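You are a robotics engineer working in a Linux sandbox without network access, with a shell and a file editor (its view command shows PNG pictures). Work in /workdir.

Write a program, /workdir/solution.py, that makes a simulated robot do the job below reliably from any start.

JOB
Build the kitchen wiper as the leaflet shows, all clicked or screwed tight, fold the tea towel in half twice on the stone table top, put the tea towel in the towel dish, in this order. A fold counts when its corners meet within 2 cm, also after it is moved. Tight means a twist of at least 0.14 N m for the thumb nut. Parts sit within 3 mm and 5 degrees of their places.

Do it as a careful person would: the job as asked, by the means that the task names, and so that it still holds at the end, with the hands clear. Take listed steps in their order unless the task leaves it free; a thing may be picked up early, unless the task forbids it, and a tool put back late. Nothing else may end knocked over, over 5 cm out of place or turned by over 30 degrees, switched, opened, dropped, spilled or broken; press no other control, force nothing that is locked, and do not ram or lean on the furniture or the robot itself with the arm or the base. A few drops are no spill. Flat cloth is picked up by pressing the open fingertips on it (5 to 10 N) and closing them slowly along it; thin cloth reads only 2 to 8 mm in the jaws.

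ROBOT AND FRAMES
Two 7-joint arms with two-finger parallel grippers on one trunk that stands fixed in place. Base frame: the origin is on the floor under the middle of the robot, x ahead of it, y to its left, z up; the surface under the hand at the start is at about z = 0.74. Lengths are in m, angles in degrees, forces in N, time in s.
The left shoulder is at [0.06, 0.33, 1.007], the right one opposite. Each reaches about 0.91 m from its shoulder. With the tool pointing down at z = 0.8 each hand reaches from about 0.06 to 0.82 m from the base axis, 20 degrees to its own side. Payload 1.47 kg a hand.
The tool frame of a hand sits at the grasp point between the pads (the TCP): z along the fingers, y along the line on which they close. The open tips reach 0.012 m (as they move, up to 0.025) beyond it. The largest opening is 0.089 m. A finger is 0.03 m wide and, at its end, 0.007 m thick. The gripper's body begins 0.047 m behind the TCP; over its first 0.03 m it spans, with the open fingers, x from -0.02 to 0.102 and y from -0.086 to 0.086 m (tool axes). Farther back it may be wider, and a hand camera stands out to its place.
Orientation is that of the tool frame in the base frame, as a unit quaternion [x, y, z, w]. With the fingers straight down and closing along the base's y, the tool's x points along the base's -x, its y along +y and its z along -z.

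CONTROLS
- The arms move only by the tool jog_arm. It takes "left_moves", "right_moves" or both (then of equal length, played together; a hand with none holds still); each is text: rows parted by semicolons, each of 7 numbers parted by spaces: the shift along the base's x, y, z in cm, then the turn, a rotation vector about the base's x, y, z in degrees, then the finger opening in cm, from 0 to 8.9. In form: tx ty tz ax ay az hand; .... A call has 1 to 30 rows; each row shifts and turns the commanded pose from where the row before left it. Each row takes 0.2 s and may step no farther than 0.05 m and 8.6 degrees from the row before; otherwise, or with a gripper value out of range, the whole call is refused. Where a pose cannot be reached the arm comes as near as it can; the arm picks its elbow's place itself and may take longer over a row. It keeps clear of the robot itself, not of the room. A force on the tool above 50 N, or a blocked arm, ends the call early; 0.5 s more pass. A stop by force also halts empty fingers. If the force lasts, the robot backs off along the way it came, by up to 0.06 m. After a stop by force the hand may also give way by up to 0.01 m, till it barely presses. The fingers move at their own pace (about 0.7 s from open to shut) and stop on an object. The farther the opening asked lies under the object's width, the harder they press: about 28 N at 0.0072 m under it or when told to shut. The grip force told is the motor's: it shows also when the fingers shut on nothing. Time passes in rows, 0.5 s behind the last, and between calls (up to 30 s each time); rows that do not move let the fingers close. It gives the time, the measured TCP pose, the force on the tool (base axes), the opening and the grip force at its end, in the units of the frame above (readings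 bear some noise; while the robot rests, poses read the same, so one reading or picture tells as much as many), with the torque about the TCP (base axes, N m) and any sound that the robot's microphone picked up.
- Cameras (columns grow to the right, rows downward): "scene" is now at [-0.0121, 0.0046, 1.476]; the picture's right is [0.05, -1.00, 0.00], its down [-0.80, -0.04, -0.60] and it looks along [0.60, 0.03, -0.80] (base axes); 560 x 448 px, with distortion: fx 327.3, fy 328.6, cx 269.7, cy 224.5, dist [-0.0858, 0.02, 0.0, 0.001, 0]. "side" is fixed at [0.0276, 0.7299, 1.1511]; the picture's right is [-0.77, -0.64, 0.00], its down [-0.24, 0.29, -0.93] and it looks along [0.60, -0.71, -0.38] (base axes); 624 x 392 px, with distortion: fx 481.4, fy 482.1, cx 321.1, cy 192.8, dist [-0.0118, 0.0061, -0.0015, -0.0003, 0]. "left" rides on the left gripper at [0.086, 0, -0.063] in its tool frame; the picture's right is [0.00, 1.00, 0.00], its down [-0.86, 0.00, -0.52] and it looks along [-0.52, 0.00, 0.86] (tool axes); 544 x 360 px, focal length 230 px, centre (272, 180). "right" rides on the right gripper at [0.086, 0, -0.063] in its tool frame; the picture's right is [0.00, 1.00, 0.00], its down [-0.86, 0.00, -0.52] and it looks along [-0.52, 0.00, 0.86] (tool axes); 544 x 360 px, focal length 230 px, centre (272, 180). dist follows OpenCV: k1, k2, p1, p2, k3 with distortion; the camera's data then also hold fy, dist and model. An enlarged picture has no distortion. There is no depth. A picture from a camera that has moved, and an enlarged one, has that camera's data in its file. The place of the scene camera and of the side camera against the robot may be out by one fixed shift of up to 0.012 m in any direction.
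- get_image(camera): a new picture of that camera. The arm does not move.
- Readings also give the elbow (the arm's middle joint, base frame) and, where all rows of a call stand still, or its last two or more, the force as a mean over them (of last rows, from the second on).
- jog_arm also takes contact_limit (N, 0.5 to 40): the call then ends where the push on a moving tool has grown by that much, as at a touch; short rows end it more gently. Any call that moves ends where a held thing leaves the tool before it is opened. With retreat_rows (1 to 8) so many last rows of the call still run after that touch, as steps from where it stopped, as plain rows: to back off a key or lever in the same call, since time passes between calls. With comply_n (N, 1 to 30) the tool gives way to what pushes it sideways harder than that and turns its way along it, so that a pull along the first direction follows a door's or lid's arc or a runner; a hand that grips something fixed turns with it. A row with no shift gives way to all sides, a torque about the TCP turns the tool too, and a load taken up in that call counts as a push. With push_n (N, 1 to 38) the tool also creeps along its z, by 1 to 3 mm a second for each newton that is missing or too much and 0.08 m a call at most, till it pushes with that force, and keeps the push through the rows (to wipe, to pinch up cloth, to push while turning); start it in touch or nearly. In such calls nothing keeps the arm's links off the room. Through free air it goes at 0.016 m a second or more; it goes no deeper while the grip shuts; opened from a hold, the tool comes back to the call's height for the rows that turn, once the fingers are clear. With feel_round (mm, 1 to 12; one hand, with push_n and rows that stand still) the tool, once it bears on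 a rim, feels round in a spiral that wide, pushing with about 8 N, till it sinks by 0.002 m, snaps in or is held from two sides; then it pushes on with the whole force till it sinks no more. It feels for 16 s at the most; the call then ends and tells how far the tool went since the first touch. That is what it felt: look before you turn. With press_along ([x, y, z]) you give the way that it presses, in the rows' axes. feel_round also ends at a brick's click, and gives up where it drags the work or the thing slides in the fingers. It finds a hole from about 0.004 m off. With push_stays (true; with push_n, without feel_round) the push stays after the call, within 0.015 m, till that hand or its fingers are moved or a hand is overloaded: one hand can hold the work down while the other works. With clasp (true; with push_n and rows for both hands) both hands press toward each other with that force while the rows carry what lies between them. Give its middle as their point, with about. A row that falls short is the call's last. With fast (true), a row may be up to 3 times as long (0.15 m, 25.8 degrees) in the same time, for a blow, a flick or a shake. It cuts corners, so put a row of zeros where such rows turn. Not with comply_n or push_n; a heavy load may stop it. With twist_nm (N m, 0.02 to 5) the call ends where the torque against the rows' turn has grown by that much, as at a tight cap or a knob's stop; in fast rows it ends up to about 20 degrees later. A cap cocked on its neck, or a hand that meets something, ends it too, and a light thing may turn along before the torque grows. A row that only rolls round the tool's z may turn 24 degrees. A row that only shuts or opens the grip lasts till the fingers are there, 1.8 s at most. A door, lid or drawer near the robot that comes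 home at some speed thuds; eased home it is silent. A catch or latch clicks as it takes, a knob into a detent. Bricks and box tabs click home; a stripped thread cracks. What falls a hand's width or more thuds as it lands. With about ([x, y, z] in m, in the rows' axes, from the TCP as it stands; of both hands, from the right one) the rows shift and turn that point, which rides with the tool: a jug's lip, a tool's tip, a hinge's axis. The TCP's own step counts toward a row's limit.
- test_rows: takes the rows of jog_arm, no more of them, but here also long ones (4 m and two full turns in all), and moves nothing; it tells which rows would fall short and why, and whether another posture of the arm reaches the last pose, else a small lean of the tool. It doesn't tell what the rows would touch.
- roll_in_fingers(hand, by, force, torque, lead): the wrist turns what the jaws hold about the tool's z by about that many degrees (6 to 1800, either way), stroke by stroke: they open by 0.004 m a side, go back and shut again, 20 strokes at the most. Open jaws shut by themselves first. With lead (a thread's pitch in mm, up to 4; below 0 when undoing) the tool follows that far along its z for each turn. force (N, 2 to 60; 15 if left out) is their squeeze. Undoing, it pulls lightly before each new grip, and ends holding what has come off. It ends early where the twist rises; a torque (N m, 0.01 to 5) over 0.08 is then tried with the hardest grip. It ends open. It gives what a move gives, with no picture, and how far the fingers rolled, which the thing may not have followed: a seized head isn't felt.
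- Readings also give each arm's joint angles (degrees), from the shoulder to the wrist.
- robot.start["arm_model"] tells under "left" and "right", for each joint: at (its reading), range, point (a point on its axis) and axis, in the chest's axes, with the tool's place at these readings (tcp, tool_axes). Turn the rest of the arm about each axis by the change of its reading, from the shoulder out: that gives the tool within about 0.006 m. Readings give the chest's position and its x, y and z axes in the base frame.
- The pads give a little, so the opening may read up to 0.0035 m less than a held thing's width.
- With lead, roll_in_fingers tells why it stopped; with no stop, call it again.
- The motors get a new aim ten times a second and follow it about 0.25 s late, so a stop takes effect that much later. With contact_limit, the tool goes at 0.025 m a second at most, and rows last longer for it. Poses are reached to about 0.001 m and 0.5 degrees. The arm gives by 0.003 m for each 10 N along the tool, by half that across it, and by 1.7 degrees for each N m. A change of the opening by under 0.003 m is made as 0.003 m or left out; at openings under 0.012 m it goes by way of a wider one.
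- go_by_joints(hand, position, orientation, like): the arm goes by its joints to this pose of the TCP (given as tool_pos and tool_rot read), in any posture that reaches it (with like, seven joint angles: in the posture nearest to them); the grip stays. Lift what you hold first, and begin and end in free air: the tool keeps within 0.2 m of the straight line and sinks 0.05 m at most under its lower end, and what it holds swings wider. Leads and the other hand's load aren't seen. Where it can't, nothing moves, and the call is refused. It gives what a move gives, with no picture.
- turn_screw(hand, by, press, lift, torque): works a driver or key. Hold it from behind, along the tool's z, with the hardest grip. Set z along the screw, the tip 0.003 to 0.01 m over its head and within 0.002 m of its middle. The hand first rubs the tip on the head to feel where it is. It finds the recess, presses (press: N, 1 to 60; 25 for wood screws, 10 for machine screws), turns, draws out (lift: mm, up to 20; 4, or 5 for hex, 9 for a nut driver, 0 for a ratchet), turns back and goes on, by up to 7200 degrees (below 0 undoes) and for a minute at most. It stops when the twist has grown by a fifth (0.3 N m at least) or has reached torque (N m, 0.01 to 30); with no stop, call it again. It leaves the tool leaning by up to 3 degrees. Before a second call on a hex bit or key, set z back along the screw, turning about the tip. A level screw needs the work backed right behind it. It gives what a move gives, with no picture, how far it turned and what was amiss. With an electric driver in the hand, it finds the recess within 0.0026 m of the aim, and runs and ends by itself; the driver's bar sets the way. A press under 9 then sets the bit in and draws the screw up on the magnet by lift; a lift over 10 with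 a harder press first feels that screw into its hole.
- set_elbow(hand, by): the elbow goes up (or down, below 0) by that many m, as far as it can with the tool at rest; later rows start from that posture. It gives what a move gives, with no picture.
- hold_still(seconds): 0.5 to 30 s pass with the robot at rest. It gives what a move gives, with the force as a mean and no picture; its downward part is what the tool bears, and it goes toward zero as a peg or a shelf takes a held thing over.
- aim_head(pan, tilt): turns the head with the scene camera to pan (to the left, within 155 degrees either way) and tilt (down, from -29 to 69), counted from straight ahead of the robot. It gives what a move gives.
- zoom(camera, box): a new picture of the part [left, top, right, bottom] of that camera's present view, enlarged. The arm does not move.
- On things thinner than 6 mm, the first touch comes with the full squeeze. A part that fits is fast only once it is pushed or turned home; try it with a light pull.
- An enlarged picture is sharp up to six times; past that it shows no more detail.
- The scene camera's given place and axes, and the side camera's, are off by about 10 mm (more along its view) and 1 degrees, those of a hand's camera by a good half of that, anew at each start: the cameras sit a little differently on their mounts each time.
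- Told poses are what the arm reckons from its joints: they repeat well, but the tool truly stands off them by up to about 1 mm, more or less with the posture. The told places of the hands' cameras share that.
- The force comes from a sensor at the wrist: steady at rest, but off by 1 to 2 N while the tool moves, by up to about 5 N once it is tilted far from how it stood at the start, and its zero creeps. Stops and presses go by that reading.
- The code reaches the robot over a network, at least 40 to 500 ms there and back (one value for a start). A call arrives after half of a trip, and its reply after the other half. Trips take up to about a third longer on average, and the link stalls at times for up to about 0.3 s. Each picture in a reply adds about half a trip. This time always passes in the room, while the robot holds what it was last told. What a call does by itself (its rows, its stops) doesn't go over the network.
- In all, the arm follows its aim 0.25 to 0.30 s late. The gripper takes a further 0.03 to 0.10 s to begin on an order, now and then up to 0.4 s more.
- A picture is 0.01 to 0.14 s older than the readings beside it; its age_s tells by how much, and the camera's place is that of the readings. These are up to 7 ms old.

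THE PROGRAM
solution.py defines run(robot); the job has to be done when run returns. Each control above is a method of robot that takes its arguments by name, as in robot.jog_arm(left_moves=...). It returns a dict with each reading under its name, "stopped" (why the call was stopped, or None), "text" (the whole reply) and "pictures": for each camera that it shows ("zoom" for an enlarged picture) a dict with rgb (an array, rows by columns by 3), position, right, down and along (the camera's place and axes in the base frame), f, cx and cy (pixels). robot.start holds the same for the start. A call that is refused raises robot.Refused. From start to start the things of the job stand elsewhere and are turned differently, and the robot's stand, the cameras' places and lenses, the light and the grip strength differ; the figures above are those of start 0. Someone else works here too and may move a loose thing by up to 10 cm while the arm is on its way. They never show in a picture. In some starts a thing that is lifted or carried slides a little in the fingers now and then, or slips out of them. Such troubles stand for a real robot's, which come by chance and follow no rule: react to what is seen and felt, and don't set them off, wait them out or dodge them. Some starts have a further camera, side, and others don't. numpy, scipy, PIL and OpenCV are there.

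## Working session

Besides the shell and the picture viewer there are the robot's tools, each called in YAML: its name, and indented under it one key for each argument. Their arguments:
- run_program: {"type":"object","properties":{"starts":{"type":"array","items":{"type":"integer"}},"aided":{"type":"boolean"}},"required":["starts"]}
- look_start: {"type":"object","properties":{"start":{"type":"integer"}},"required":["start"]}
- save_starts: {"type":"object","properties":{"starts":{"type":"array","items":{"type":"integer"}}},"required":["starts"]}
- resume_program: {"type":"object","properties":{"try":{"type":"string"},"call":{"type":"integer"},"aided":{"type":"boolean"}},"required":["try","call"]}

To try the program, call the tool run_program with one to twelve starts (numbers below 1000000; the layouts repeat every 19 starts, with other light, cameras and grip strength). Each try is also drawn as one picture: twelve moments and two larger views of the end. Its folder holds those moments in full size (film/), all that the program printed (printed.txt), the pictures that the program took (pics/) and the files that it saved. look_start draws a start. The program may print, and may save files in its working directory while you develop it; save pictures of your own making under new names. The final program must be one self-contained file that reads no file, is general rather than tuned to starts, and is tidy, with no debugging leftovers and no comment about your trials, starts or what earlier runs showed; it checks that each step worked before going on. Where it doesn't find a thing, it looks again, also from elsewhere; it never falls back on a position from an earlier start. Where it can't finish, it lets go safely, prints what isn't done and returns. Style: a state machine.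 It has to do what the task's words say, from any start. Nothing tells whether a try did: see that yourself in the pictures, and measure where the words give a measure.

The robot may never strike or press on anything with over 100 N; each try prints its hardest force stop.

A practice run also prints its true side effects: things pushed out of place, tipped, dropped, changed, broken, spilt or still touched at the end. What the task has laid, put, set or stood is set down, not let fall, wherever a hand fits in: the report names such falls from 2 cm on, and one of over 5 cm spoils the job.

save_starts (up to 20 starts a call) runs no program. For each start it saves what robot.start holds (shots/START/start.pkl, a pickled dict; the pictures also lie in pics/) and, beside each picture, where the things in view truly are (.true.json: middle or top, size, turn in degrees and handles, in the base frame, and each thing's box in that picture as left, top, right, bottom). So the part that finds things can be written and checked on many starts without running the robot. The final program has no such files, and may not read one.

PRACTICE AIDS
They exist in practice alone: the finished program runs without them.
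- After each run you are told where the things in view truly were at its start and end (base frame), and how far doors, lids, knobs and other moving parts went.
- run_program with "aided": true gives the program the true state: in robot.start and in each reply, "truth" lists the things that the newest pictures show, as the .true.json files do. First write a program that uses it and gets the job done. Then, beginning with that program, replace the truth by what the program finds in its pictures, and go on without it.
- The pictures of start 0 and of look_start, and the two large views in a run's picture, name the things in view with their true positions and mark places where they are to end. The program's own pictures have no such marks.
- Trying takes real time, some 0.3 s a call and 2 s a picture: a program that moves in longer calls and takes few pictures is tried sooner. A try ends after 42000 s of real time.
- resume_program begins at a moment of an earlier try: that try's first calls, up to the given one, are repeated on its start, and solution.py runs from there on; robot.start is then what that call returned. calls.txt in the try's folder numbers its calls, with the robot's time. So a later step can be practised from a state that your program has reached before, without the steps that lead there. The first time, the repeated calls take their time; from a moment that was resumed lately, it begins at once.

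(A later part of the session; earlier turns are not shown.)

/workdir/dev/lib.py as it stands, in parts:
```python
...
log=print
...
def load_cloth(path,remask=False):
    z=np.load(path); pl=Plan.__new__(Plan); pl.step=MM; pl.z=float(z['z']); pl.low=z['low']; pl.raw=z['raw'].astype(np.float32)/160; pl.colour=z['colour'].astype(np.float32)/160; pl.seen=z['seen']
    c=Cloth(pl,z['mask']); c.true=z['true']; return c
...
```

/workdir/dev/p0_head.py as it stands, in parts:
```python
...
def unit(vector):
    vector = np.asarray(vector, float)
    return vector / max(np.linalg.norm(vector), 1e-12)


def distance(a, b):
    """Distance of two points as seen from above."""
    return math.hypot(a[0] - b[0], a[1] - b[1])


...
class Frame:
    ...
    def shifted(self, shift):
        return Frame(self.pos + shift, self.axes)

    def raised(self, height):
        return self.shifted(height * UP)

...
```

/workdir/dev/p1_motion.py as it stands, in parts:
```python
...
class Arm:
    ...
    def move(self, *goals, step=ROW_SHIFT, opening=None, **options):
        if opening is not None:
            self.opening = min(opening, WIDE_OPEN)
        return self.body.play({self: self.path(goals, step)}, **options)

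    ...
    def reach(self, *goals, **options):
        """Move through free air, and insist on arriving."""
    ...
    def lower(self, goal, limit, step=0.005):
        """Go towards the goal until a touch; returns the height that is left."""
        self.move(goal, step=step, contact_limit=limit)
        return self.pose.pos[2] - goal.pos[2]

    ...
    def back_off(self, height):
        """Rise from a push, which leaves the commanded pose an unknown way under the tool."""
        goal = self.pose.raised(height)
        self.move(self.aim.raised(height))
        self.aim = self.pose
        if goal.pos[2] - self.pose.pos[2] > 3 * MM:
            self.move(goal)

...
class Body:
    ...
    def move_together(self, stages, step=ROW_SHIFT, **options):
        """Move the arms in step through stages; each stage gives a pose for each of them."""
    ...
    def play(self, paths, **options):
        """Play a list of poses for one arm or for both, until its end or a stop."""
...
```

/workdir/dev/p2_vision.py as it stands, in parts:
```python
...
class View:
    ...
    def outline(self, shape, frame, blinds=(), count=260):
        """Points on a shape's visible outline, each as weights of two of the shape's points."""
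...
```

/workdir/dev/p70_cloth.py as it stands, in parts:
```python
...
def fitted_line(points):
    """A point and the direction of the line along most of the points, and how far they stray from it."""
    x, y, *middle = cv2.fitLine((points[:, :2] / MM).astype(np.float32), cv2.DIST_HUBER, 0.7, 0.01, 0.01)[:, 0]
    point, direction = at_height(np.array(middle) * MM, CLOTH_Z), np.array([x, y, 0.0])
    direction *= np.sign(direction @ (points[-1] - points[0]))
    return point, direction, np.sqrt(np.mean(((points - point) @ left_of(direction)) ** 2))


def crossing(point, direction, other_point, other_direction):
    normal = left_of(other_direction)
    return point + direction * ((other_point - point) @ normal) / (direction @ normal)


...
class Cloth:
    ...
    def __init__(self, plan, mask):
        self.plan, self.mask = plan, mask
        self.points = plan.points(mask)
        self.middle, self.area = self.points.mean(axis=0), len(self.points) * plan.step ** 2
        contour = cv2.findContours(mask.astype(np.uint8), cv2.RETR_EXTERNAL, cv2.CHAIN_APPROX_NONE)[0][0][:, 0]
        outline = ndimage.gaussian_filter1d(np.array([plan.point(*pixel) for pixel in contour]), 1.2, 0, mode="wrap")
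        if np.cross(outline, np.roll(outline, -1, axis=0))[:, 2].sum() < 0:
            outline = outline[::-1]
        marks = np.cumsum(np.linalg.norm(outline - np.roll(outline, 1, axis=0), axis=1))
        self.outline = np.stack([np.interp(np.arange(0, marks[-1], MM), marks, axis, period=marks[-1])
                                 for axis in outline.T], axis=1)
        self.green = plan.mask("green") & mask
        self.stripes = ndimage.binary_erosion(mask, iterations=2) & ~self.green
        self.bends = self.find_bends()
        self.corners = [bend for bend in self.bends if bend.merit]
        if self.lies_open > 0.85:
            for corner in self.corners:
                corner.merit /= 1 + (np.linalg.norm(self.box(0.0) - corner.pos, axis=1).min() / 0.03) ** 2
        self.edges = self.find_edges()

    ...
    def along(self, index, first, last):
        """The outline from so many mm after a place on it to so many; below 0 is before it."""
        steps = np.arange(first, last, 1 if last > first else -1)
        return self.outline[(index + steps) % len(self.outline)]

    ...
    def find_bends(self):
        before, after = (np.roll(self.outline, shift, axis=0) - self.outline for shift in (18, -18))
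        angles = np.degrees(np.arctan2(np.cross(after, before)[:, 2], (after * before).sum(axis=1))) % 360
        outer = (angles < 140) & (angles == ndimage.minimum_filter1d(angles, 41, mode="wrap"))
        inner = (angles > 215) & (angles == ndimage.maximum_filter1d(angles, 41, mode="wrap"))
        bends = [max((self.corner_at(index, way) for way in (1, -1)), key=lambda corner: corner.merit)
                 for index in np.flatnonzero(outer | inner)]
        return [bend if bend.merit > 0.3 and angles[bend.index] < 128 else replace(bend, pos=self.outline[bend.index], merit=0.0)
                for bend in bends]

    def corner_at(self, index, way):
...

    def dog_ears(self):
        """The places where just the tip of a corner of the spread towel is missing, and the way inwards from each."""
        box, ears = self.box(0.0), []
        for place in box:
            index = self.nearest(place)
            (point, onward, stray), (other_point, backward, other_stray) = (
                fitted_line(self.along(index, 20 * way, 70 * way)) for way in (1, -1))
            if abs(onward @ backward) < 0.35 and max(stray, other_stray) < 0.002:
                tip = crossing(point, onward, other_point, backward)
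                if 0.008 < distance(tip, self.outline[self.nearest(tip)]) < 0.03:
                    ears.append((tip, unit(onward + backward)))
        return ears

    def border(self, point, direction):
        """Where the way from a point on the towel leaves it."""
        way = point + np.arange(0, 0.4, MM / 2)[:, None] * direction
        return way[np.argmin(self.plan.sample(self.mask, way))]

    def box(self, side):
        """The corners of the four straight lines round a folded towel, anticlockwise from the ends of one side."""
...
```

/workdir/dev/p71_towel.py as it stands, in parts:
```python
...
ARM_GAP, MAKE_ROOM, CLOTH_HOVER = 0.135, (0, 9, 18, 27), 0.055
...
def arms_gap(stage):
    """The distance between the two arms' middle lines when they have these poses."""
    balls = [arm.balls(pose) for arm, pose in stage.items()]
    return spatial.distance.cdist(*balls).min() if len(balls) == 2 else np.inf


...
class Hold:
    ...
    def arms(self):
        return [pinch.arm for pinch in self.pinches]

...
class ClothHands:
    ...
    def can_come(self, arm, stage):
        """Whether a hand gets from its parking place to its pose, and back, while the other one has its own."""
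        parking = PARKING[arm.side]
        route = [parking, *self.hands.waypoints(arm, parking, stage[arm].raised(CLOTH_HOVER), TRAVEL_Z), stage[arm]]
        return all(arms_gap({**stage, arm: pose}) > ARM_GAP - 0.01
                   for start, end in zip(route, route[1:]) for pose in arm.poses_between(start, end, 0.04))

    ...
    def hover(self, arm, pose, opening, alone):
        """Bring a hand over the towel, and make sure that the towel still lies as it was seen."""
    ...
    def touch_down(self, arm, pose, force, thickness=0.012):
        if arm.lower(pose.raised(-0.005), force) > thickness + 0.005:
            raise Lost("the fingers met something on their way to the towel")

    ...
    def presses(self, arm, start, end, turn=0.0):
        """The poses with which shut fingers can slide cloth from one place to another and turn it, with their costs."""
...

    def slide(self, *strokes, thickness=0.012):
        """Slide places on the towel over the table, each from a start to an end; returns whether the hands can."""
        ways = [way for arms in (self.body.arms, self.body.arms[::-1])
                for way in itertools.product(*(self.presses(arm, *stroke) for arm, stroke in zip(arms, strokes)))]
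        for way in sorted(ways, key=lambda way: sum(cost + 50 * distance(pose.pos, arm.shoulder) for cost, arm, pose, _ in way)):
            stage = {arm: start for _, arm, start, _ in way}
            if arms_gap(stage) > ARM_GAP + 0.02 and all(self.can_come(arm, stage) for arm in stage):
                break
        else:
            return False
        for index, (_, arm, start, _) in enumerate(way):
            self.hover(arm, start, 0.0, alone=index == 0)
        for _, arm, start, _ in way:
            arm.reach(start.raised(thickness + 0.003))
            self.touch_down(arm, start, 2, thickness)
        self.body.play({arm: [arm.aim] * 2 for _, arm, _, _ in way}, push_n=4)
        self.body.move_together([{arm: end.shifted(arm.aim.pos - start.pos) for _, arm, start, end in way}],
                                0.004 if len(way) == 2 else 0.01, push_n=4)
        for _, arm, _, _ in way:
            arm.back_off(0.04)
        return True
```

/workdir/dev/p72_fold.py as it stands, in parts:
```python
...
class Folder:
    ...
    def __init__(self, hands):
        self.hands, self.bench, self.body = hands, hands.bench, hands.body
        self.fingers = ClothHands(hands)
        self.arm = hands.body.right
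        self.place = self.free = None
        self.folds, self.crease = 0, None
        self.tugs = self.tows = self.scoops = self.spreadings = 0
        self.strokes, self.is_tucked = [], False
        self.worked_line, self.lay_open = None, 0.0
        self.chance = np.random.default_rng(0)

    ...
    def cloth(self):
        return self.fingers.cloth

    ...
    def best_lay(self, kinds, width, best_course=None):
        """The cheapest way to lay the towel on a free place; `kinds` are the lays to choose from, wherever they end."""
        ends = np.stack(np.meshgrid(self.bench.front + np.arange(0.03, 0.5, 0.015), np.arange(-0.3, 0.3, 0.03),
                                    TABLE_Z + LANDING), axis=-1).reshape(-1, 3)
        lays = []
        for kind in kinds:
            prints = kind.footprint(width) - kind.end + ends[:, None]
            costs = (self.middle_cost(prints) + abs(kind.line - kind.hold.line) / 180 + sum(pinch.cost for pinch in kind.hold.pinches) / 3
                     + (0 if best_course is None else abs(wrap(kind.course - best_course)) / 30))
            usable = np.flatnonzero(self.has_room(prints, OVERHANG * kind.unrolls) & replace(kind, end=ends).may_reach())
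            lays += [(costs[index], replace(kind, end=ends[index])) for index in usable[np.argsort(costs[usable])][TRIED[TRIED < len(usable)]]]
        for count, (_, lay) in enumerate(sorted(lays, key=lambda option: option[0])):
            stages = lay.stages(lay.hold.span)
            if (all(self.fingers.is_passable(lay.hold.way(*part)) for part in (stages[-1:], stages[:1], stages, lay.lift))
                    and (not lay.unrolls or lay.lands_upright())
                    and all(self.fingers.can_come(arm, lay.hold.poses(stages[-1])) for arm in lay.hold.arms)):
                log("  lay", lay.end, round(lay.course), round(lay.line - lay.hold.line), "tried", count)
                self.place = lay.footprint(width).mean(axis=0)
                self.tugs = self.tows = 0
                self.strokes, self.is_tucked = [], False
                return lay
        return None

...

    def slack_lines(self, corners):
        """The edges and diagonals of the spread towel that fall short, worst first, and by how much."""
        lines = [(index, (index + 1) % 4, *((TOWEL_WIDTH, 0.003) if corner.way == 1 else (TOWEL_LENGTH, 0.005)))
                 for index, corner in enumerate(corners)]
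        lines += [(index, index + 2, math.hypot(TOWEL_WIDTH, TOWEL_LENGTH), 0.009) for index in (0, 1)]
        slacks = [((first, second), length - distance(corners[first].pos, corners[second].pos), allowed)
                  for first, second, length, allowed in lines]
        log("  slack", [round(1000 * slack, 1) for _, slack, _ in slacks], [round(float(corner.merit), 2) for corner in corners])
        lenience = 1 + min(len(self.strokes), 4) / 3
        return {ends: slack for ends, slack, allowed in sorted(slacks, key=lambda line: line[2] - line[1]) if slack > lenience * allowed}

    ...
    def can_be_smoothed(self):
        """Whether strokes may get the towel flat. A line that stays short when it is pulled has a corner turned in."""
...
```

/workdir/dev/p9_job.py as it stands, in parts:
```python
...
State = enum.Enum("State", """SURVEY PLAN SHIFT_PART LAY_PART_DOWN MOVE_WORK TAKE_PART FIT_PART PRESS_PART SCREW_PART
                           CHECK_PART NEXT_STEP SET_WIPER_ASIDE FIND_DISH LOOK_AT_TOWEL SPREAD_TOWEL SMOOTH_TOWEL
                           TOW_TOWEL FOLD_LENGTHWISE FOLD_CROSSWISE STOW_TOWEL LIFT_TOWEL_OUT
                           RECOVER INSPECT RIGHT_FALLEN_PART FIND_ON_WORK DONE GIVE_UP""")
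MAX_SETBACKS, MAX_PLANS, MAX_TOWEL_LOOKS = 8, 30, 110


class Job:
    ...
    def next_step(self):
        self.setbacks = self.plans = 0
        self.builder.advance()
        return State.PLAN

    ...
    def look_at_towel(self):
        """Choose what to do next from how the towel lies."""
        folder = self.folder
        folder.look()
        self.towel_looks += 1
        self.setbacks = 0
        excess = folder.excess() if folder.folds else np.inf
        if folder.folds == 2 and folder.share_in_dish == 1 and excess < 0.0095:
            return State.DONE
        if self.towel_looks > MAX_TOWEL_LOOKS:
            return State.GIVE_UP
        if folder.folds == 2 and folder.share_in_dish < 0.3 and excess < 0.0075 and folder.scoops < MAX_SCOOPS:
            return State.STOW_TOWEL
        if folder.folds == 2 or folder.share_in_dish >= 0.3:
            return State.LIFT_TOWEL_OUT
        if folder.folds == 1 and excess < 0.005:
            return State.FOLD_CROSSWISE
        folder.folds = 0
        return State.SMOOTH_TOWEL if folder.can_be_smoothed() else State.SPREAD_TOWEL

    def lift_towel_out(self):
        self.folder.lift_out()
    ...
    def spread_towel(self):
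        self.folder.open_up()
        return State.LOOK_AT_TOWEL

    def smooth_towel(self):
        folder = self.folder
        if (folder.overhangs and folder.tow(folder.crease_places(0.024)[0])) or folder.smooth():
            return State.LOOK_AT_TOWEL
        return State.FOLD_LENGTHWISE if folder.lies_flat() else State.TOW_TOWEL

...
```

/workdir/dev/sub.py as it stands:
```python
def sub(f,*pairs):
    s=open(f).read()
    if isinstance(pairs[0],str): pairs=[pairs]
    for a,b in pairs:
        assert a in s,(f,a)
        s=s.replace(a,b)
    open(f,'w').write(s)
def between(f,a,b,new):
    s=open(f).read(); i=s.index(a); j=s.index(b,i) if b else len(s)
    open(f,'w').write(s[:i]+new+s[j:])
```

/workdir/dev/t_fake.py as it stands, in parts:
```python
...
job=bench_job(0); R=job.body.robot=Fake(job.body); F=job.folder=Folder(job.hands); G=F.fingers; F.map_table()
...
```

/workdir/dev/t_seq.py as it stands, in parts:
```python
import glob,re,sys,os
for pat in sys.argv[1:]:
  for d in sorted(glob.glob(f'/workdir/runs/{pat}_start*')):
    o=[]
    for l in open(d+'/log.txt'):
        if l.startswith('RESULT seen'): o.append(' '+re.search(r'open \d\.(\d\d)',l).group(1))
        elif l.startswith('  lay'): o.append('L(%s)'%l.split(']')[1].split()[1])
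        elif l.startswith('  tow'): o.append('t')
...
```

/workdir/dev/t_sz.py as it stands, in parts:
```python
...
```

View /workdir/pics/m.png

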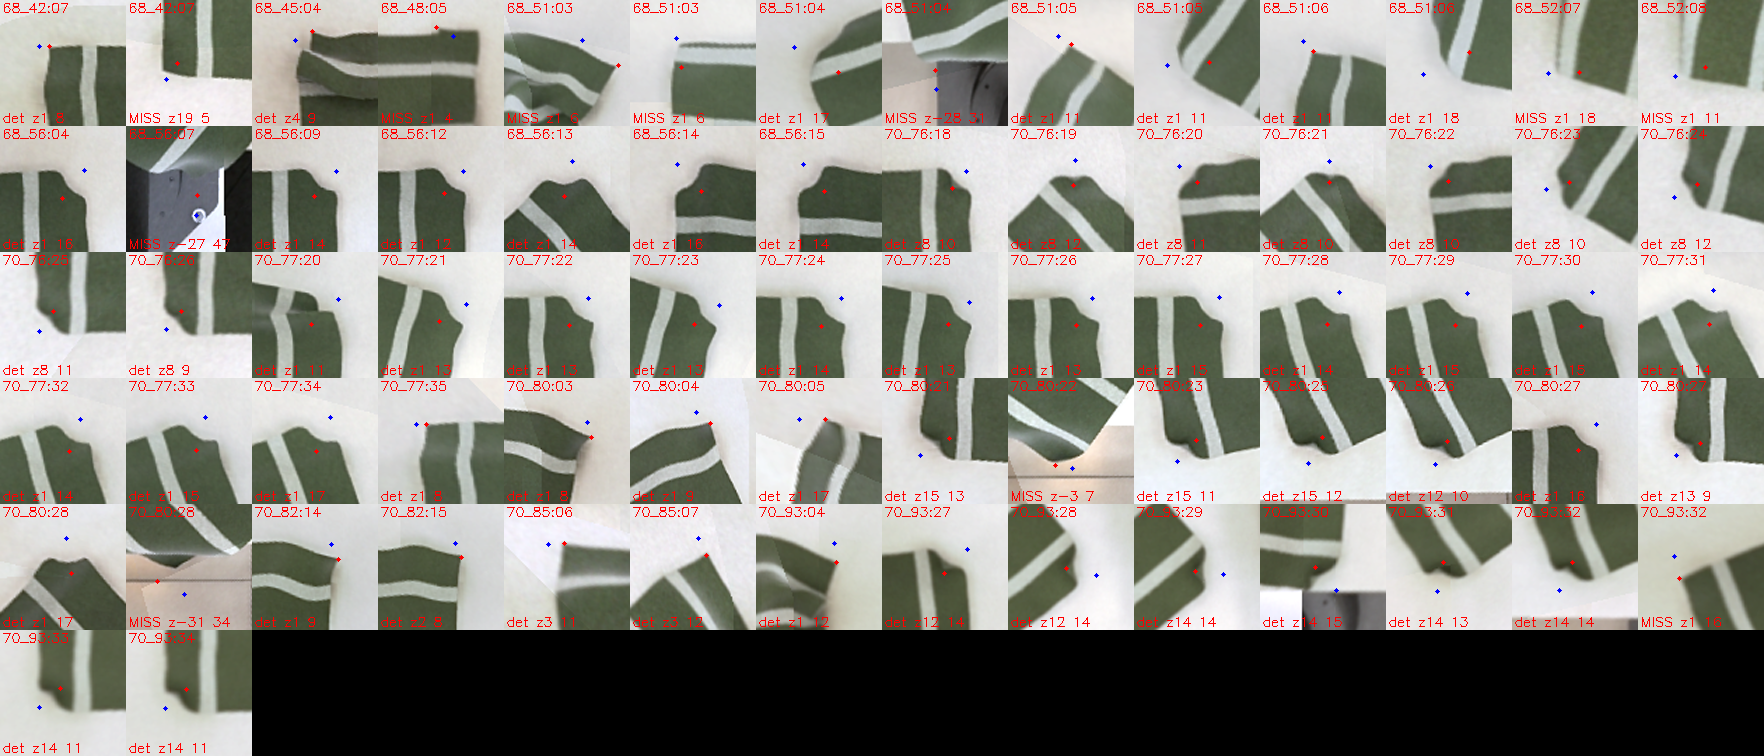

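```bash
cd /workdir/dev; cat p1_motion.py
```

```text
# ---------------------------------------------------------------- arms

FINGERS_DOWN = np.diag([-1.0, 1.0, -1.0])
WIDE_OPEN = 0.089
CAMERA_IN_TOOL = np.array([0.086, 0.0, -0.063])
ROW_SHIFT, ROW_TURN, MAX_ROWS = 0.045, 8.0, 30
ROLL_MARGIN, NEAREST, SPARE_REACH = 28.0, 0.21, 0.008
UPPER_ARM, FOREARM, WRIST, HAND = 0.297, 0.351, 0.076, 0.247
GIVE, STRETCH = 0.00047, 0.00012  # m for each N of a push: along the fingers, and outwards


def tool_frame(pos, yaw, lean=(0.0, 0.0, 0.0)):
    """Fingers down, the hand camera looking along `yaw`, then leant by a rotation vector."""
    return Frame(np.array(pos, float), turn_by(lean) @ turn_z(yaw) @ FINGERS_DOWN)


def yaw_and_lean(tool):
    fingers = tool.axes[:, 2]
    lean = unit(np.cross(-UP, fingers)) * math.degrees(math.acos(np.clip(-fingers[2], -1, 1)))
    return bearing(-(turn_by(-lean) @ tool.axes)[:, 0]), lean


def lean_towards(direction, angle):
    """The lean that points the fingers this far out of the vertical, along a bearing."""
    return angle * heading(direction - 90.0)


def tip_length(opening):
    """How far the fingertips reach beyond the tool's grasp point."""
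    return np.interp(opening, [0.0, 0.016, 0.03, 0.048, 0.07, 0.089],
                     [0.0247, 0.025, 0.0246, 0.023, 0.0186, 0.0122])


class Arm:
    """One arm with its gripper. It keeps track of the pose that it was last told."""

    def __init__(self, body, side):
        self.body, self.side = body, side
        self.model = {key: np.array(value, float)
                      for key, value in body.robot.start["arm_model"][side].items()}
        self.chest = Frame(np.array(body.readings["chest position"], float),
                           np.array(body.readings["chest axes"], float).T)
        self.shoulder = self.chest.world(self.model["point"][0])
        self.aim = self.pose
        self.opening = min(self.width, WIDE_OPEN)
        self.is_stuck = False

    def reading(self, name):
        return self.body.readings[f"{self.side}_{name}"]

    @property
    def pose(self):
        return Frame(np.array(self.reading("tool_pos"), float),
                     Rotation.from_quat(self.reading("tool_rot")).as_matrix())

    @property
    def width(self):
        return self.reading("grip_width")

    @property
    def holds_something(self):
        return self.reading("finger_force") > 2 and self.width > self.opening + 0.5 * MM

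    @property
    def force(self):
        return np.array(self.reading("contact_force"), float)

    @property
    def torque(self):
        return np.array(self.reading("torque"), float)

    @property
    def is_contorted(self):
        """Whether the joints have drifted away from the plain posture with the elbow up."""
        _, _, upper_arm, elbow, forearm, wrist, _ = self.reading("joint angles")
        return self.is_stuck or max(abs(upper_arm), abs(forearm)) > 45 or wrist < 5 or elbow < 20

    def azimuth(self, point):
        return bearing(np.asarray(point) - self.shoulder)

    def roll(self, tool):
        """The hand's yaw against the arm's direction; the wrist cannot turn through 0."""
        return (yaw_and_lean(tool)[0] - self.azimuth(tool.world([0, 0, -0.25]))) % 360.0

    def spare_reach(self, tool):
        """How much farther the arm could stretch at this pose; below 0 it cannot take it."""
        if not ROLL_MARGIN <= self.roll(tool) <= 360.0 - ROLL_MARGIN:
            return -1.0
        fingers = tool.axes[:, 2]
        to_wrist = tool.pos - HAND * fingers - self.shoulder
        along = to_wrist @ fingers
        across = np.linalg.norm(to_wrist - along * fingers) - WRIST
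        return UPPER_ARM + FOREARM - math.hypot(along, across)

    def within_reach(self, tool):
        """The pose, drawn towards the shoulder as far as it lies beyond the arm's easy reach."""
        spare = self.spare_reach(tool) - SPARE_REACH
        return tool.shifted(1.3 * spare * heading(self.azimuth(tool.pos))) if -1 < spare < 0 else tool

    def balls(self, tool):
        """Middles of balls that together cover the forearm and the hand, with the elbow up."""
        fingers = tool.axes[:, 2]
        flange = tool.pos - HAND * fingers
        wrist = flange - WRIST * unit(np.cross(np.cross(fingers, flange - self.shoulder), fingers))
        line, length = unit(wrist - self.shoulder), np.linalg.norm(wrist - self.shoulder)
        along = (UPPER_ARM ** 2 - FOREARM ** 2 + length ** 2) / (2 * length)
        elbow = self.shoulder + along * line + math.sqrt(max(UPPER_ARM ** 2 - along ** 2, 0)) * unit(UP - line[2] * line)
        return np.vstack([np.linspace(elbow, wrist, 7), np.linspace(flange, tool.pos - 0.08 * fingers, 4),
                          tool.world([[0.06, 0, -0.09], [0, 0.008, -0.07], [0, -0.008, -0.07]])])

    def poses_between(self, start, goal, step, least=1):
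        (yaw, lean), (goal_yaw, goal_lean) = yaw_and_lean(start), yaw_and_lean(goal)
        turn = wrap(goal_yaw - yaw)
        turn += 360.0 * round((self.roll(goal) - self.roll(start) - turn) / 360.0)
        angle = math.hypot(turn, np.linalg.norm(goal_lean - lean)) * (1 + start.tilt / 200)
        count = max(least, math.ceil(np.linalg.norm(goal.pos - start.pos) / step),
                    math.ceil(angle / ROW_TURN))
        return [tool_frame(start.pos + t * (goal.pos - start.pos), yaw + t * turn,
                           lean + t * (goal_lean - lean))
                for t in np.arange(1, count + 1) / count]

    def path(self, goals, step=ROW_SHIFT):
        """Poses, a row apart, through the goals; each goal is held for a row."""
        poses = [self.aim]
        for goal in goals:
            poses += self.poses_between(poses[-1], goal, step) + [goal]
        return poses[1:-1]

    def rows(self, poses, openings=None):
        text = []
        for before, after, opening in zip([self.aim] + poses, poses, openings or itertools.repeat(self.opening)):
            numbers = [*100 * (after.pos - before.pos),
                       *rotation_vector(after.axes @ before.axes.T), 100 * opening]
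            text.append(" ".join(f"{number:.4f}" for number in numbers))
        return "; ".join(text)

    def move(self, *goals, step=ROW_SHIFT, opening=None, **options):
        if opening is not None:
            self.opening = min(opening, WIDE_OPEN)
        return self.body.play({self: self.path(goals, step)}, **options)

    def stay(self, rows=1, opening=None, **options):
        if opening is not None:
            self.opening = min(opening, WIDE_OPEN)
        return self.body.play({self: [self.aim] * rows}, **options)

    def has_arrived(self, goal, tolerance=0.006):
        """After a move through free air: whether the hand is at its goal. The aim is kept from drifting off."""
        pose = self.pose
        share = 0.3 if np.linalg.norm(pose.pos - self.aim.pos) < 0.006 else 1.0
        self.aim = Frame(self.aim.pos + share * (pose.pos - self.aim.pos),
                         turn_by(share * rotation_vector(pose.axes @ self.aim.axes.T)) @ self.aim.axes)
        return np.linalg.norm(pose.pos - goal.pos) < tolerance

    def reach(self, *goals, **options):
        """Move through free air, and insist on arriving."""
        for way in (goals, goals[-1:]):
            if self.move(*way, **options)["stopped"]:
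                break
            if self.has_arrived(goals[-1]):
                return
        self.is_stuck = True
        raise Setback(f"the {self.side} hand did not get where it was sent")

    def lower(self, goal, limit, step=0.005):
        """Go towards the goal until a touch; returns the height that is left."""
        self.move(goal, step=step, contact_limit=limit)
        return self.pose.pos[2] - goal.pos[2]

    def come_down_to(self, goal):
        """Descend to the goal and make up for what the joints' friction keeps it off."""
        self.reach(goal, step=0.006)
        pose = self.pose
        self.move(Frame(2 * goal.pos - at_height(pose.pos, goal.pos[2]), goal.axes @ pose.axes.T @ goal.axes))

    def drawn_in(self, force):
        """The shift that makes up for how the arm stretches outwards when it pushes down."""
        return -STRETCH * force * heading(self.azimuth(self.aim.pos))

    def push(self, force, before=0.0, rows=3, **options):
        """Raise the push along the fingers to this force."""
        poses = [self.aim.shifted(self.drawn_in(force - before) * row / rows) for row in range(1, rows + 1)]
        return self.body.play({self: poses}, push_n=force, **options)

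    def shut_slowly(self, force, step=0.004):
        """Shut the fingers bit by bit while they push with this force."""
        openings = [*np.arange(self.opening - step, 0.012, -step), 0.0, 0.0]
        moves = self.rows([self.aim] * len(openings), openings)
        self.body.call("jog_arm", push_n=force, **{f"{self.side}_moves": moves})
        self.aim, self.opening = self.pose, 0.0

    def spin(self, angle, rate=23.0, **options):
        """Roll about the fingers, clockwise as seen from above, by `rate` degrees a row."""
        turns = np.linspace(0, angle, math.ceil(abs(angle) / rate) + 1)[1:] if angle else [0.0]
        return self.body.play({self: [self.aim @ Frame.level([0, 0, 0], turn) for turn in turns]}, **options)

    def back_off(self, height):
        """Rise from a push, which leaves the commanded pose an unknown way under the tool."""
        goal = self.pose.raised(height)
        self.move(self.aim.raised(height))
        self.aim = self.pose
        if goal.pos[2] - self.pose.pos[2] > 3 * MM:
            self.move(goal)

    def take_posture(self, goal):
        """Go to the goal by the joints, into the posture with the elbow up."""
        sign = self.model["axis"][0][2]
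        roll = self.roll(goal) - 180.0
        like = [sign * self.azimuth(goal.pos), 0.0, 0.0, 120.0, 0.0, 60.0, -sign * roll]
        self.body.call("go_by_joints", hand=self.side, position=goal.pos.tolist(), like=like,
                       orientation=Rotation.from_matrix(goal.axes).as_quat().tolist())
        self.aim = goal if np.linalg.norm(self.pose.pos - goal.pos) < 3 * MM else self.pose
        self.is_stuck = False


class Body:
    """The robot's controls and its latest readings."""

    def __init__(self, robot):
        self.robot = robot
        self.readings = dict(robot.start)
        self.sounds = []
        self.left, self.right = Arm(self, "left"), Arm(self, "right")
        self.arms = (self.left, self.right)

    def other(self, arm):
        return self.right if arm is self.left else self.left

    def call(self, control, **arguments):
        try:
            reply = getattr(self.robot, control)(**arguments)
        except self.robot.Refused as refusal:
            raise Setback(f"{control} was refused: {refusal}") from refusal
        self.readings.update(reply)
        self.sounds += re.findall("heard: (.*)", reply["text"])
        return reply

    def move_together(self, stages, step=ROW_SHIFT, **options):
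        """Move the arms in step through stages; each stage gives a pose for each of them."""
        paths = {arm: [arm.aim] for arm in stages[0]}
        for stage in stages:
            count = max(len(arm.poses_between(paths[arm][-1], goal, step)) for arm, goal in stage.items())
            for arm, goal in stage.items():
                paths[arm] += arm.poses_between(paths[arm][-1], goal, step, count)
        return self.play({arm: poses[1:] for arm, poses in paths.items()}, **options)

    def play(self, paths, **options):
        """Play a list of poses for one arm or for both, until its end or a stop."""
        length = max(map(len, paths.values()))
        paths = {arm: poses + poses[-1:] * (length - len(poses)) for arm, poses in paths.items()}
        for first in range(0, length, MAX_ROWS):
            parts = {arm: poses[first:first + MAX_ROWS] for arm, poses in paths.items()}
            moves = {f"{arm.side}_moves": arm.rows(poses) for arm, poses in parts.items()}
            reply = self.call("jog_arm", **moves, **options)
            for arm, poses in parts.items():
                strayed = reply["stopped"] or "push_n" in options or f"{arm.side} hand out of reach" in reply["text"]
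                arm.aim = arm.pose if strayed else poses[-1]
            if reply["stopped"]:
                break
        return reply
```

```bash
cd /workdir/dev; cat > e.py <<'E'
from sub import *
f='p70_cloth.py'
between(f,'    def dog_ears(self):','    def border(self','''    def find_dog_ears(self):
        """Where just the tip of a corner is missing from the spread towel: its place, and the way inwards from there."""
        ears = []
        for index in map(self.nearest, self.box(0.0)):
            (point, onward, stray), (other_point, backward, other_stray) = (
                fitted_line(self.along(index, 20 * way, 70 * way)) for way in (1, -1))
            if abs(onward @ backward) < 0.35 and max(stray, other_stray) < 0.002:
                tip, inwards = crossing(point, onward, other_point, backward), unit(onward + backward)
                if 0.0085 < np.min((self.outline - tip) @ inwards) < 0.025:
                    ears.append((tip, inwards))
        return ears

''')
sub(f,'''        self.bends = self.find_bends()
''','''        self.dog_ears = self.find_dog_ears() if self.lies_open > 0.9 else []
        self.bends = self.find_bends()
''')
sub(f,'''        return [bend if bend.merit > 0.3 and angles[bend.index] < 128 else replace(bend, pos=self.outline[bend.index], merit=0.0)
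                for bend in bends]
''','''        return [bend if bend.merit > 0.3 and angles[bend.index] < 128 and all(distance(bend.pos, tip) > 0.04 for tip, _ in self.dog_ears)
                else replace(bend, pos=self.outline[bend.index], merit=0.0) for bend in bends]
''')
f='p71_towel.py'
between(f,'    def slide(self, *strokes',None,'''    def begin_strokes(self, strokes, thickness):
        """Set shut fingers on the towel at the start of each stroke; returns each hand's end pose, counted from there."""
        ways = [way for arms in (self.body.arms, self.body.arms[::-1])
                for way in itertools.product(*(self.presses(arm, *stroke) for arm, stroke in zip(arms, strokes)))]
        for way in sorted(ways, key=lambda way: sum(cost + 50 * distance(pose.pos, arm.shoulder) for cost, arm, pose, _ in way)):
            stage = {arm: start for _, arm, start, _ in way}
            if arms_gap(stage) > ARM_GAP + 0.02 and all(self.can_come(arm, stage) for arm in stage):
                break
        else:
            return {}
        for index, (arm, start) in enumerate(stage.items()):
            self.hover(arm, start, 0.0, alone=index == 0)
        for arm, start in stage.items():
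            arm.reach(start.raised(thickness + 0.003))
            self.touch_down(arm, start, 2, thickness)
        return {arm: end.shifted(-start.pos) for _, arm, start, end in way}

    def slide(self, *strokes, thickness=0.012):
        """Slide places on the towel over the table, each from a start to an end; returns whether the hands can."""
        ends = self.begin_strokes(strokes, thickness)
        if ends:
            self.body.play({arm: [arm.aim] * 2 for arm in ends}, push_n=4)
            self.body.move_together([{arm: end.shifted(arm.aim.pos) for arm, end in ends.items()}],
                                    0.004 if len(ends) == 2 else 0.01, push_n=4)
        for arm in ends:
            arm.back_off(0.04)
        return bool(ends)

    def brush(self, start, end):
        """Sweep shut fingers along just over the cloth, and press it flat at the end; returns whether a hand can."""
        ends = self.begin_strokes([(start, end)], 0.012)
        for arm, pose in ends.items():
            over = arm.pose.raised(0.0025)
            arm.move(over, pose.shifted(over.pos), step=0.005)
            arm.lower(arm.aim.raised(-0.005), 3)
            arm.back_off(0.04)
        return bool(ends)
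''')
f='p72_fold.py'
sub(f,'''        self.tugs = self.tows = self.scoops = self.spreadings = 0
''','''        self.tugs = self.tows = self.brushings = self.scoops = self.spreadings = 0
''')
sub(f,'''                self.tugs = self.tows = 0
''','''                self.tugs = self.tows = self.brushings = 0
''')
sub(f,'''    def slack_lines(self, corners):''','''    def brush_corner(self):
        """Brush out a corner whose tip is turned in; returns whether a hand can."""
        ears = self.cloth.dog_ears
        tip, inwards = ears[self.brushings % len(ears)]
        self.brushings += 1
        log("  brushed", tip)
        return self.fingers.brush(tip + 0.055 * inwards, tip + 0.006 * inwards)

    def slack_lines(self, corners):''')
f='p9_job.py'
sub(f,'''SPREAD_TOWEL SMOOTH_TOWEL
                           TOW_TOWEL''','''SPREAD_TOWEL SMOOTH_TOWEL
                           BRUSH_CORNER TOW_TOWEL''')
sub(f,'''        folder.folds = 0
        return State.SMOOTH''','''        folder.folds = 0
        if folder.brushings < 2 * len(folder.cloth.dog_ears):
            return State.BRUSH_CORNER
        return State.SMOOTH''')
sub(f,'''    def smooth_towel(self):''','''    def brush_corner(self):
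        return State.LOOK_AT_TOWEL if self.folder.brush_corner() else State.TOW_TOWEL

    def smooth_towel(self):''')
sub(f,'excess < 0.0095','excess < MAX_EXCESS')
sub(f,'excess < 0.0075','excess < MAX_EXCESS')
sub(f,'''MAX_TOWEL_LOOKS = 8, 30, 110
''','''MAX_TOWEL_LOOKS = 8, 30, 110
MAX_EXCESS = 0.0095  # of the twice folded towel's width, up to which its corners meet within 2 cm
''')
sub(f,'''        self.towel_looks += 1
        self.setbacks = 0
''','''        self.towel_looks += 1
        self.setbacks = self.hands.viewpoint = 0
''')
sub(f,'''        self.setbacks = self.plans = 0
''','''        self.setbacks = self.plans = self.hands.viewpoint = 0
''')
E
python3 e.py; python3 t_ear3.py 067 068 070; python3 t_sz.py 070 | tail -50; cat t_fake.py | head -70
```

```text
start76 stow w126,126 l170,167 g9 | DONE w127,127 l172,169 g9
start77 stow w125,129 l180,179 g12 | DONE w128,133 l184,181 g12
start79 stow w125,130 l179,178 g7 | DONE w128,127 l182,181 g9
start80 stow w125,129 l180,178 g8 | DONE w129,125 l181,180 g7
start82 lift w124,136 l171,169 g8 | stow w125,130 l180,178 g10 | done w130,127 l182,181 g10
start85 stow w125,128 l186,180 g13 | stow w126,127 l179,181 g13 | lift w145,154 l148,221 g37 | lift w125,139 l183,176 g18
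start87 
start88 stow w127,126 l177,177 g9 | DONE w127,122 l180,179 g11 | lift w121,150 l174,158 g23
start89 
start90 stow w120,133 l181,176 g9 | done w128,124 l187,169 g14
start93 stow w124,129 l169,169 g31 | DONE w128,125 l171,167 g7
start94 stow w125,129 l170,169 g10 | DONE w127,126 l175,171 g10 | stow w126,127 l167,170 g10 | done w128,125 l169,170 g12
# offline: a fake robot that only integrates rows, to catch python errors
exec(open('/workdir/dev/t_tow.py').read().split("if __name__=='__main__':\n    log")[0])
class Fake:
    Refused=KeyError
    def __init__(s,b): s.b=b; s.n=0; s.fail=0
    def go_by_joints(s,hand,position,orientation,like): return {hand+'_tool_pos':position,hand+'_tool_rot':orientation,'text':'','stopped':None}
    def jog_arm(s,**k):
        r={'text':'','stopped':None}; s.n+=1
        for a in s.b.arms:
            if a.side+'_moves' not in k: continue
            p=a.pose; rows=np.array([[float(v) for v in x.split()] for x in k[a.side+'_moves'].split(';')]); assert len(rows)<=30
            for w in rows:
                assert np.linalg.norm(w[:3])<=5 and np.linalg.norm(w[3:6])<=8.6 and 0<=w[6]<=8.9,w
                p=Frame(p.pos+w[:3]/100,turn_by(w[3:6])@p.axes)
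            z=tip_of(p,w[6]/100)[2]
            if z<0.7415: p=p.raised(0.7415-z); r['stopped']='touch' if 'contact_limit' in k else None
            width=max(w[6]/100,0.004) if w[6]>0 or a.width>0 else 0
            if w[6]==0 and a.width>0.01 and s.fail: s.fail-=1; width=0
            r.update({a.side+'_tool_pos':p.pos,a.side+'_tool_rot':Rotation.from_matrix(p.axes).as_quat(),a.side+'_grip_width':width,a.side+'_finger_force':25*(w[6]==0)})
        return r
ClothHands.hover=lambda self,arm,pose,opening,alone:self.hands.go(arm,pose.raised(CLOTH_HOVER),opening,alone)
job=bench_job(0); R=job.body.robot=Fake(job.body); F=job.folder=Folder(job.hands); G=F.fingers; F.map_table()
fr=Frame.level([0.52,0,CLOTH_Z],80); G.cloth=flat(fr,0.34,(1,1))
R.fail=1; print(F.can_be_smoothed()); job.smooth_towel(); print(F.can_be_smoothed()); R.fail=1; job.spread_towel(); F.lift_out(); G.cloth=flat(fr,0.34); job.tow_towel(); job.fold_lengthwise()
R.fail=2
try: job.fold_lengthwise()
except Setback as e: print(e); job.empty_hands()
job.fold_crosswise(); job.stow_towel(); print(R.n)multiprocessing.pool.RemoteTraceback: 
"""
Traceback (most recent call last):
  File "/workdir/dev/t_ear3.py", line 6, in one
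    pl=c.plan; out=[]; ears=c.dog_ears()
                            ~~~~~~~~~~^^
TypeError: 'list' object is not callable
"""

The above exception was the direct cause of the following exception:

Traceback (most recent call last):
  File "/workdir/dev/t_ear3.py", line 17, in <module>
    with mp.Pool(2) as p: R=sum(p.map(one,P),[])
                                ~~~~~^^^^^^^
TypeError: 'list' object is not callable
```

View /workdir/pics/m.png

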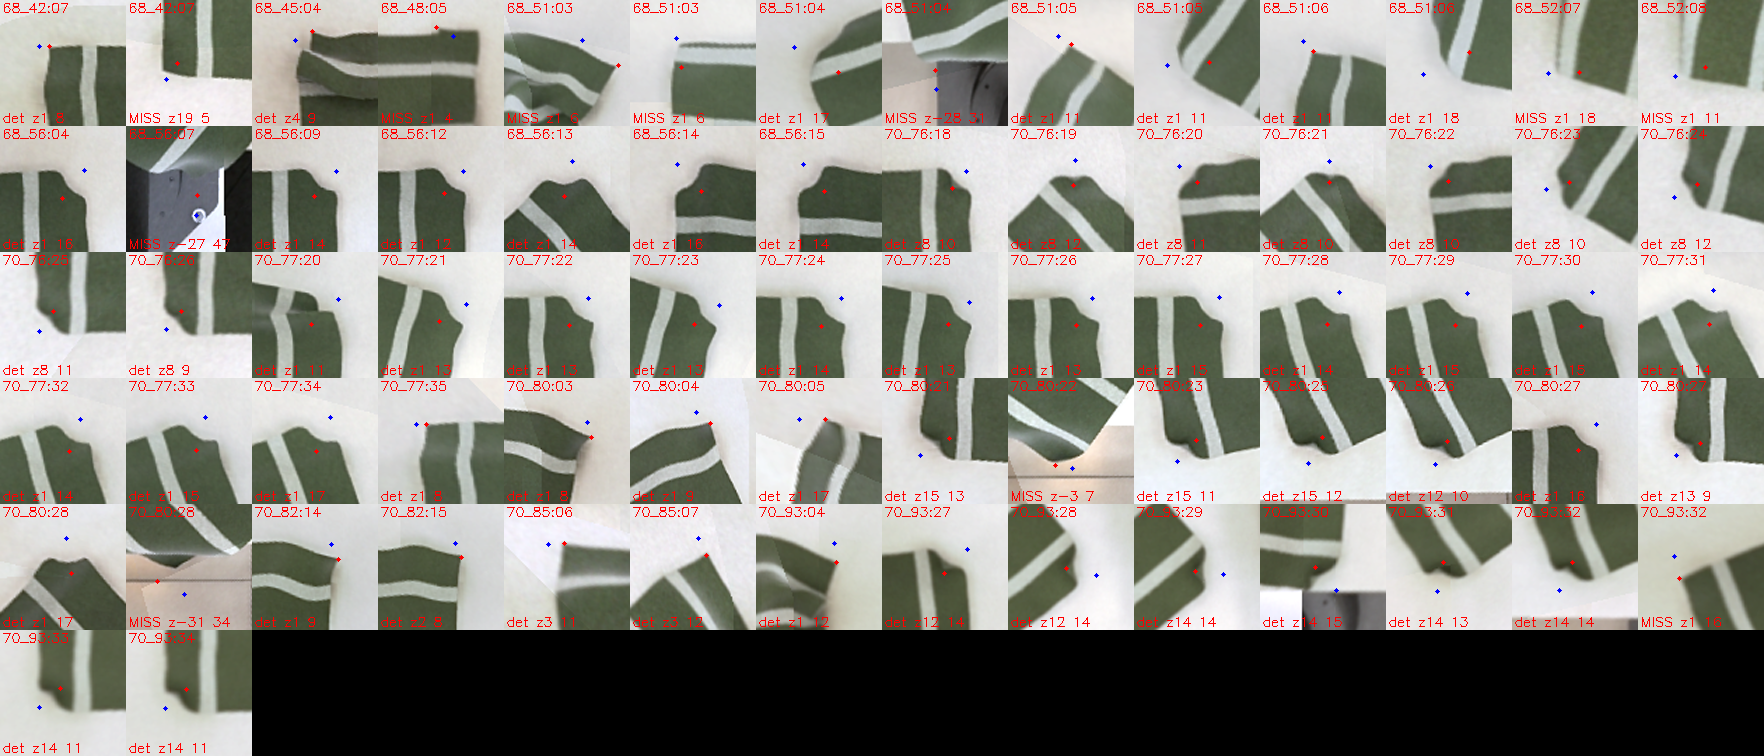

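```bash
cd /workdir/dev; sed -i 's/c.dog_ears()/c.dog_ears/' t_ear3.py; sed -i 's/MAX_EXCESS = 0.0095/MAX_EXCESS = 0.0105/' p9_job.py; python3 t_ear3.py 067 068 070; cat >> t_fake.py <<'E'
for p in ('070_start76/s18','070_start93/s28','070_start77/s25','070_start80/s23'):
    G.cloth=c=load_cloth('/workdir/runs/'+p+'_plan.npz'); F.brushings=0; F.folds=0
    print(p,c.dog_ears,job.brush_corner(),F.can_be_smoothed()); job.spread_towel(); print(F.worked_line); job.spread_towel()
E
python3 t_fake.py 2>&1 | cut -c1-220 | tail -42; cat xo_lift.py
```

```text
65
  haul [ 0.55  -0.1    0.754] 0 170 270 120 tilt 0
  uneven 0.0 [-0.8422 -0.8585  0.5   ]
  haul [ 0.5927 -0.5082  0.758 ] -4 -100 -94 122 tilt 0
127
  brushed [ 0.6447 -0.1791  0.741 ]
  slack [1.9, -3.9, 7.4, 1.0, 7.0, -1.1] [0.0, 0.77, 0.77, 0.92]
070_start76/s18 [(array([ 0.6447, -0.1791,  0.741 ]), array([-0.7198,  0.6941,  0.    ]))] State.LOOK_AT_TOWEL False
  edges [(2.16, False, 0.351), (1.96, True, 0.257), (1.39, True, 0.238), (1.39, True, 0.262), (1.2, True, 0.222), (1.19, False, 0.343), (1.18, False, 0.367), (1.11, True, 0.19), (1.09, True, 0.197), (1.03, False, 0.298),
  lay [ 0.67  -0.     0.747] -360 -93 tried 0
  uneven 0.0 [-0.8433  0.4593  0.5   ]
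  uneven 0.0 [-0.7272 -0.6231  0.5   ]
  span 0.2007 0.1977
-270.0
  edges [(2.16, False, 0.351), (1.96, True, 0.257), (1.39, True, 0.238), (1.39, True, 0.262), (1.2, True, 0.222), (1.11, True, 0.19), (1.09, True, 0.197), (0.98, True, 0.183), (0.8, False, 0.307), (0.74, False, 0.299), (
  lay [ 0.67  -0.     0.747] -360 -93 tried 0
  uneven 0.0 [-0.8443  0.4553  0.5   ]
  uneven 0.0 [-0.7261 -0.6231  0.5   ]
  span 0.2007 0.1977
  brushed [ 0.627  -0.3405  0.741 ]
  slack [-0.6, 6.4, 8.2, 6.1, 2.6, 12.1] [0.76, 0.8, 0.93, 0.0]
070_start93/s28 [(array([ 0.627 , -0.3405,  0.741 ]), array([0.1509, 0.9885, 0.    ]))] State.LOOK_AT_TOWEL False
  edges [(2.67, False, 0.355), (2.13, True, 0.255), (1.26, True, 0.212), (1.2, True, 0.233), (1.16, False, 0.362), (1.19, True, 0.206), (1.05, False, 0.314), (1.02, False, 0.324), (1.02, True, 0.172), (0.93, False, 0.307
  tow [ 0.6321 -0.2931  0.741 ] [ 0.3725 -0.188   0.741 ] -54.252082660398614 0.062 0.085
162.59756325484366
  edges [(2.67, False, 0.355), (2.13, True, 0.255), (1.26, True, 0.212), (1.19, True, 0.206), (1.2, True, 0.233), (1.16, False, 0.362), (1.02, True, 0.172), (1.02, False, 0.324), (1.05, False, 0.314), (0.91, False, 0.275
  tow [ 0.6321 -0.2931  0.741 ] [ 0.3725 -0.188   0.741 ] -54.252082660398614 0.062 0.085
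  brushed [ 0.6917 -0.2193  0.741 ]
  slack [9.4, 10.3, 3.7, -0.2, 12.4, 4.3] [0.0, 0.69, 0.95, 0.94]
070_start77/s25 [(array([ 0.6917, -0.2193,  0.741 ]), array([-0.6041,  0.7969,  0.    ]))] State.LOOK_AT_TOWEL False
  edges [(2.02, True, 0.245), (1.22, True, 0.208), (2.43, False, 0.358), (1.07, True, 0.2), (0.98, True, 0.168), (1.38, True, 0.24), (1.33, True, 0.266), (1.17, False, 0.358), (1.15, True, 0.201), (1.1, False, 0.33), (0.
  tow [ 0.6367 -0.1821  0.741 ] [ 0.4328 -0.2325  0.741 ] -44.37972845834965 0.052 0.037
126.61156672738507
  edges [(2.43, False, 0.358), (2.02, True, 0.245), (1.38, True, 0.24), (1.33, True, 0.266), (1.17, False, 0.358), (1.22, True, 0.208), (1.15, True, 0.201), (1.07, True, 0.2), (1.1, False, 0.33), (0.98, True, 0.168), (0.
  tow [ 0.6886 -0.0482  0.741 ] [ 0.7105 -0.257   0.741 ] -38.58739647542147 0.051 0.242
  brushed [0.4339 0.1431 0.741 ]
  slack [2.6, 9.5, 6.0, -0.5, 8.4, 3.9] [0.89, 0.1, 0.0, 0.9]
070_start80/s23 [(array([0.4339, 0.1431, 0.741 ]), array([ 0.8486, -0.529 ,  0.    ]))] State.LOOK_AT_TOWEL False
  edges [(2.16, True, 0.254), (1.33, True, 0.225), (1.09, True, 0.185), (1.14, True, 0.192), (0.9, False, 0.366), (0.93, False, 0.291), (0.93, False, 0.251), (0.92, False, 0.341), (0.76, False, 0.355), (0.79, False, 0.29
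  tow [0.6689 0.0762 0.741 ] [0.5227 0.2269 0.741 ] 46.18196039650222 0.052 0.017
58.80880704228868
  edges [(2.16, True, 0.254), (1.33, True, 0.225), (1.09, True, 0.185), (1.14, True, 0.192), (0.93, False, 0.251), (0.93, False, 0.291), (0.92, False, 0.341), (0.9, False, 0.366), (0.78, False, 0.212), (0.76, False, 0.35
  tow [0.6689 0.0762 0.741 ] [0.5227 0.2269 0.741 ] 46.18196039650222 0.052 0.017
SHOTS=False; DRAW=False; STOP=[None,0,False]; FIRST=None; TMAX=1300
CYC=[0]
def variant(robot): pass
_lat=Job.look_at_towel
def _look(self):
    r=_lat(self)
    if r is State.STOW_TOWEL: log('VARIANT',SCOOP_BITE,4)
    if r is State.DONE and CYC[0]<2 and self.body.readings['time_s']<T0[0]+750:
        CYC[0]+=1; log('FIRSTDONE'); return State.LIFT_TOWEL_OUT
    return r
Job.look_at_towel=_look
```

```bash
cd /workdir/dev; cat > e.py <<'E'
from sub import *
sub('p72_fold.py','''                self.strokes, self.is_tucked = [], False
                return lay''','''                self.strokes, self.is_tucked, self.worked_line = [], False, None
                return lay''')
E
python3 e.py; sed -e 's/TMAX=1300/TMAX=1200/; s/CYC\[0\]<2/CYC[0]<1/; s/T0\[0\]+750/T0[0]+650/' xo_lift.py > xo.py; cat xo.py; ./mk.sh xdev.py xj.py xo.py; python3 -m pyflakes ../solution.py 2>&1 | head
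```

```text
SHOTS=False; DRAW=False; STOP=[None,0,False]; FIRST=None; TMAX=1200
CYC=[0]
def variant(robot): pass
_lat=Job.look_at_towel
def _look(self):
    r=_lat(self)
    if r is State.STOW_TOWEL: log('VARIANT',SCOOP_BITE,4)
    if r is State.DONE and CYC[0]<1 and self.body.readings['time_s']<T0[0]+650:
        CYC[0]+=1; log('FIRSTDONE'); return State.LIFT_TOWEL_OUT
    return r
Job.look_at_towel=_look
python3.13: No module named pyflakes
```

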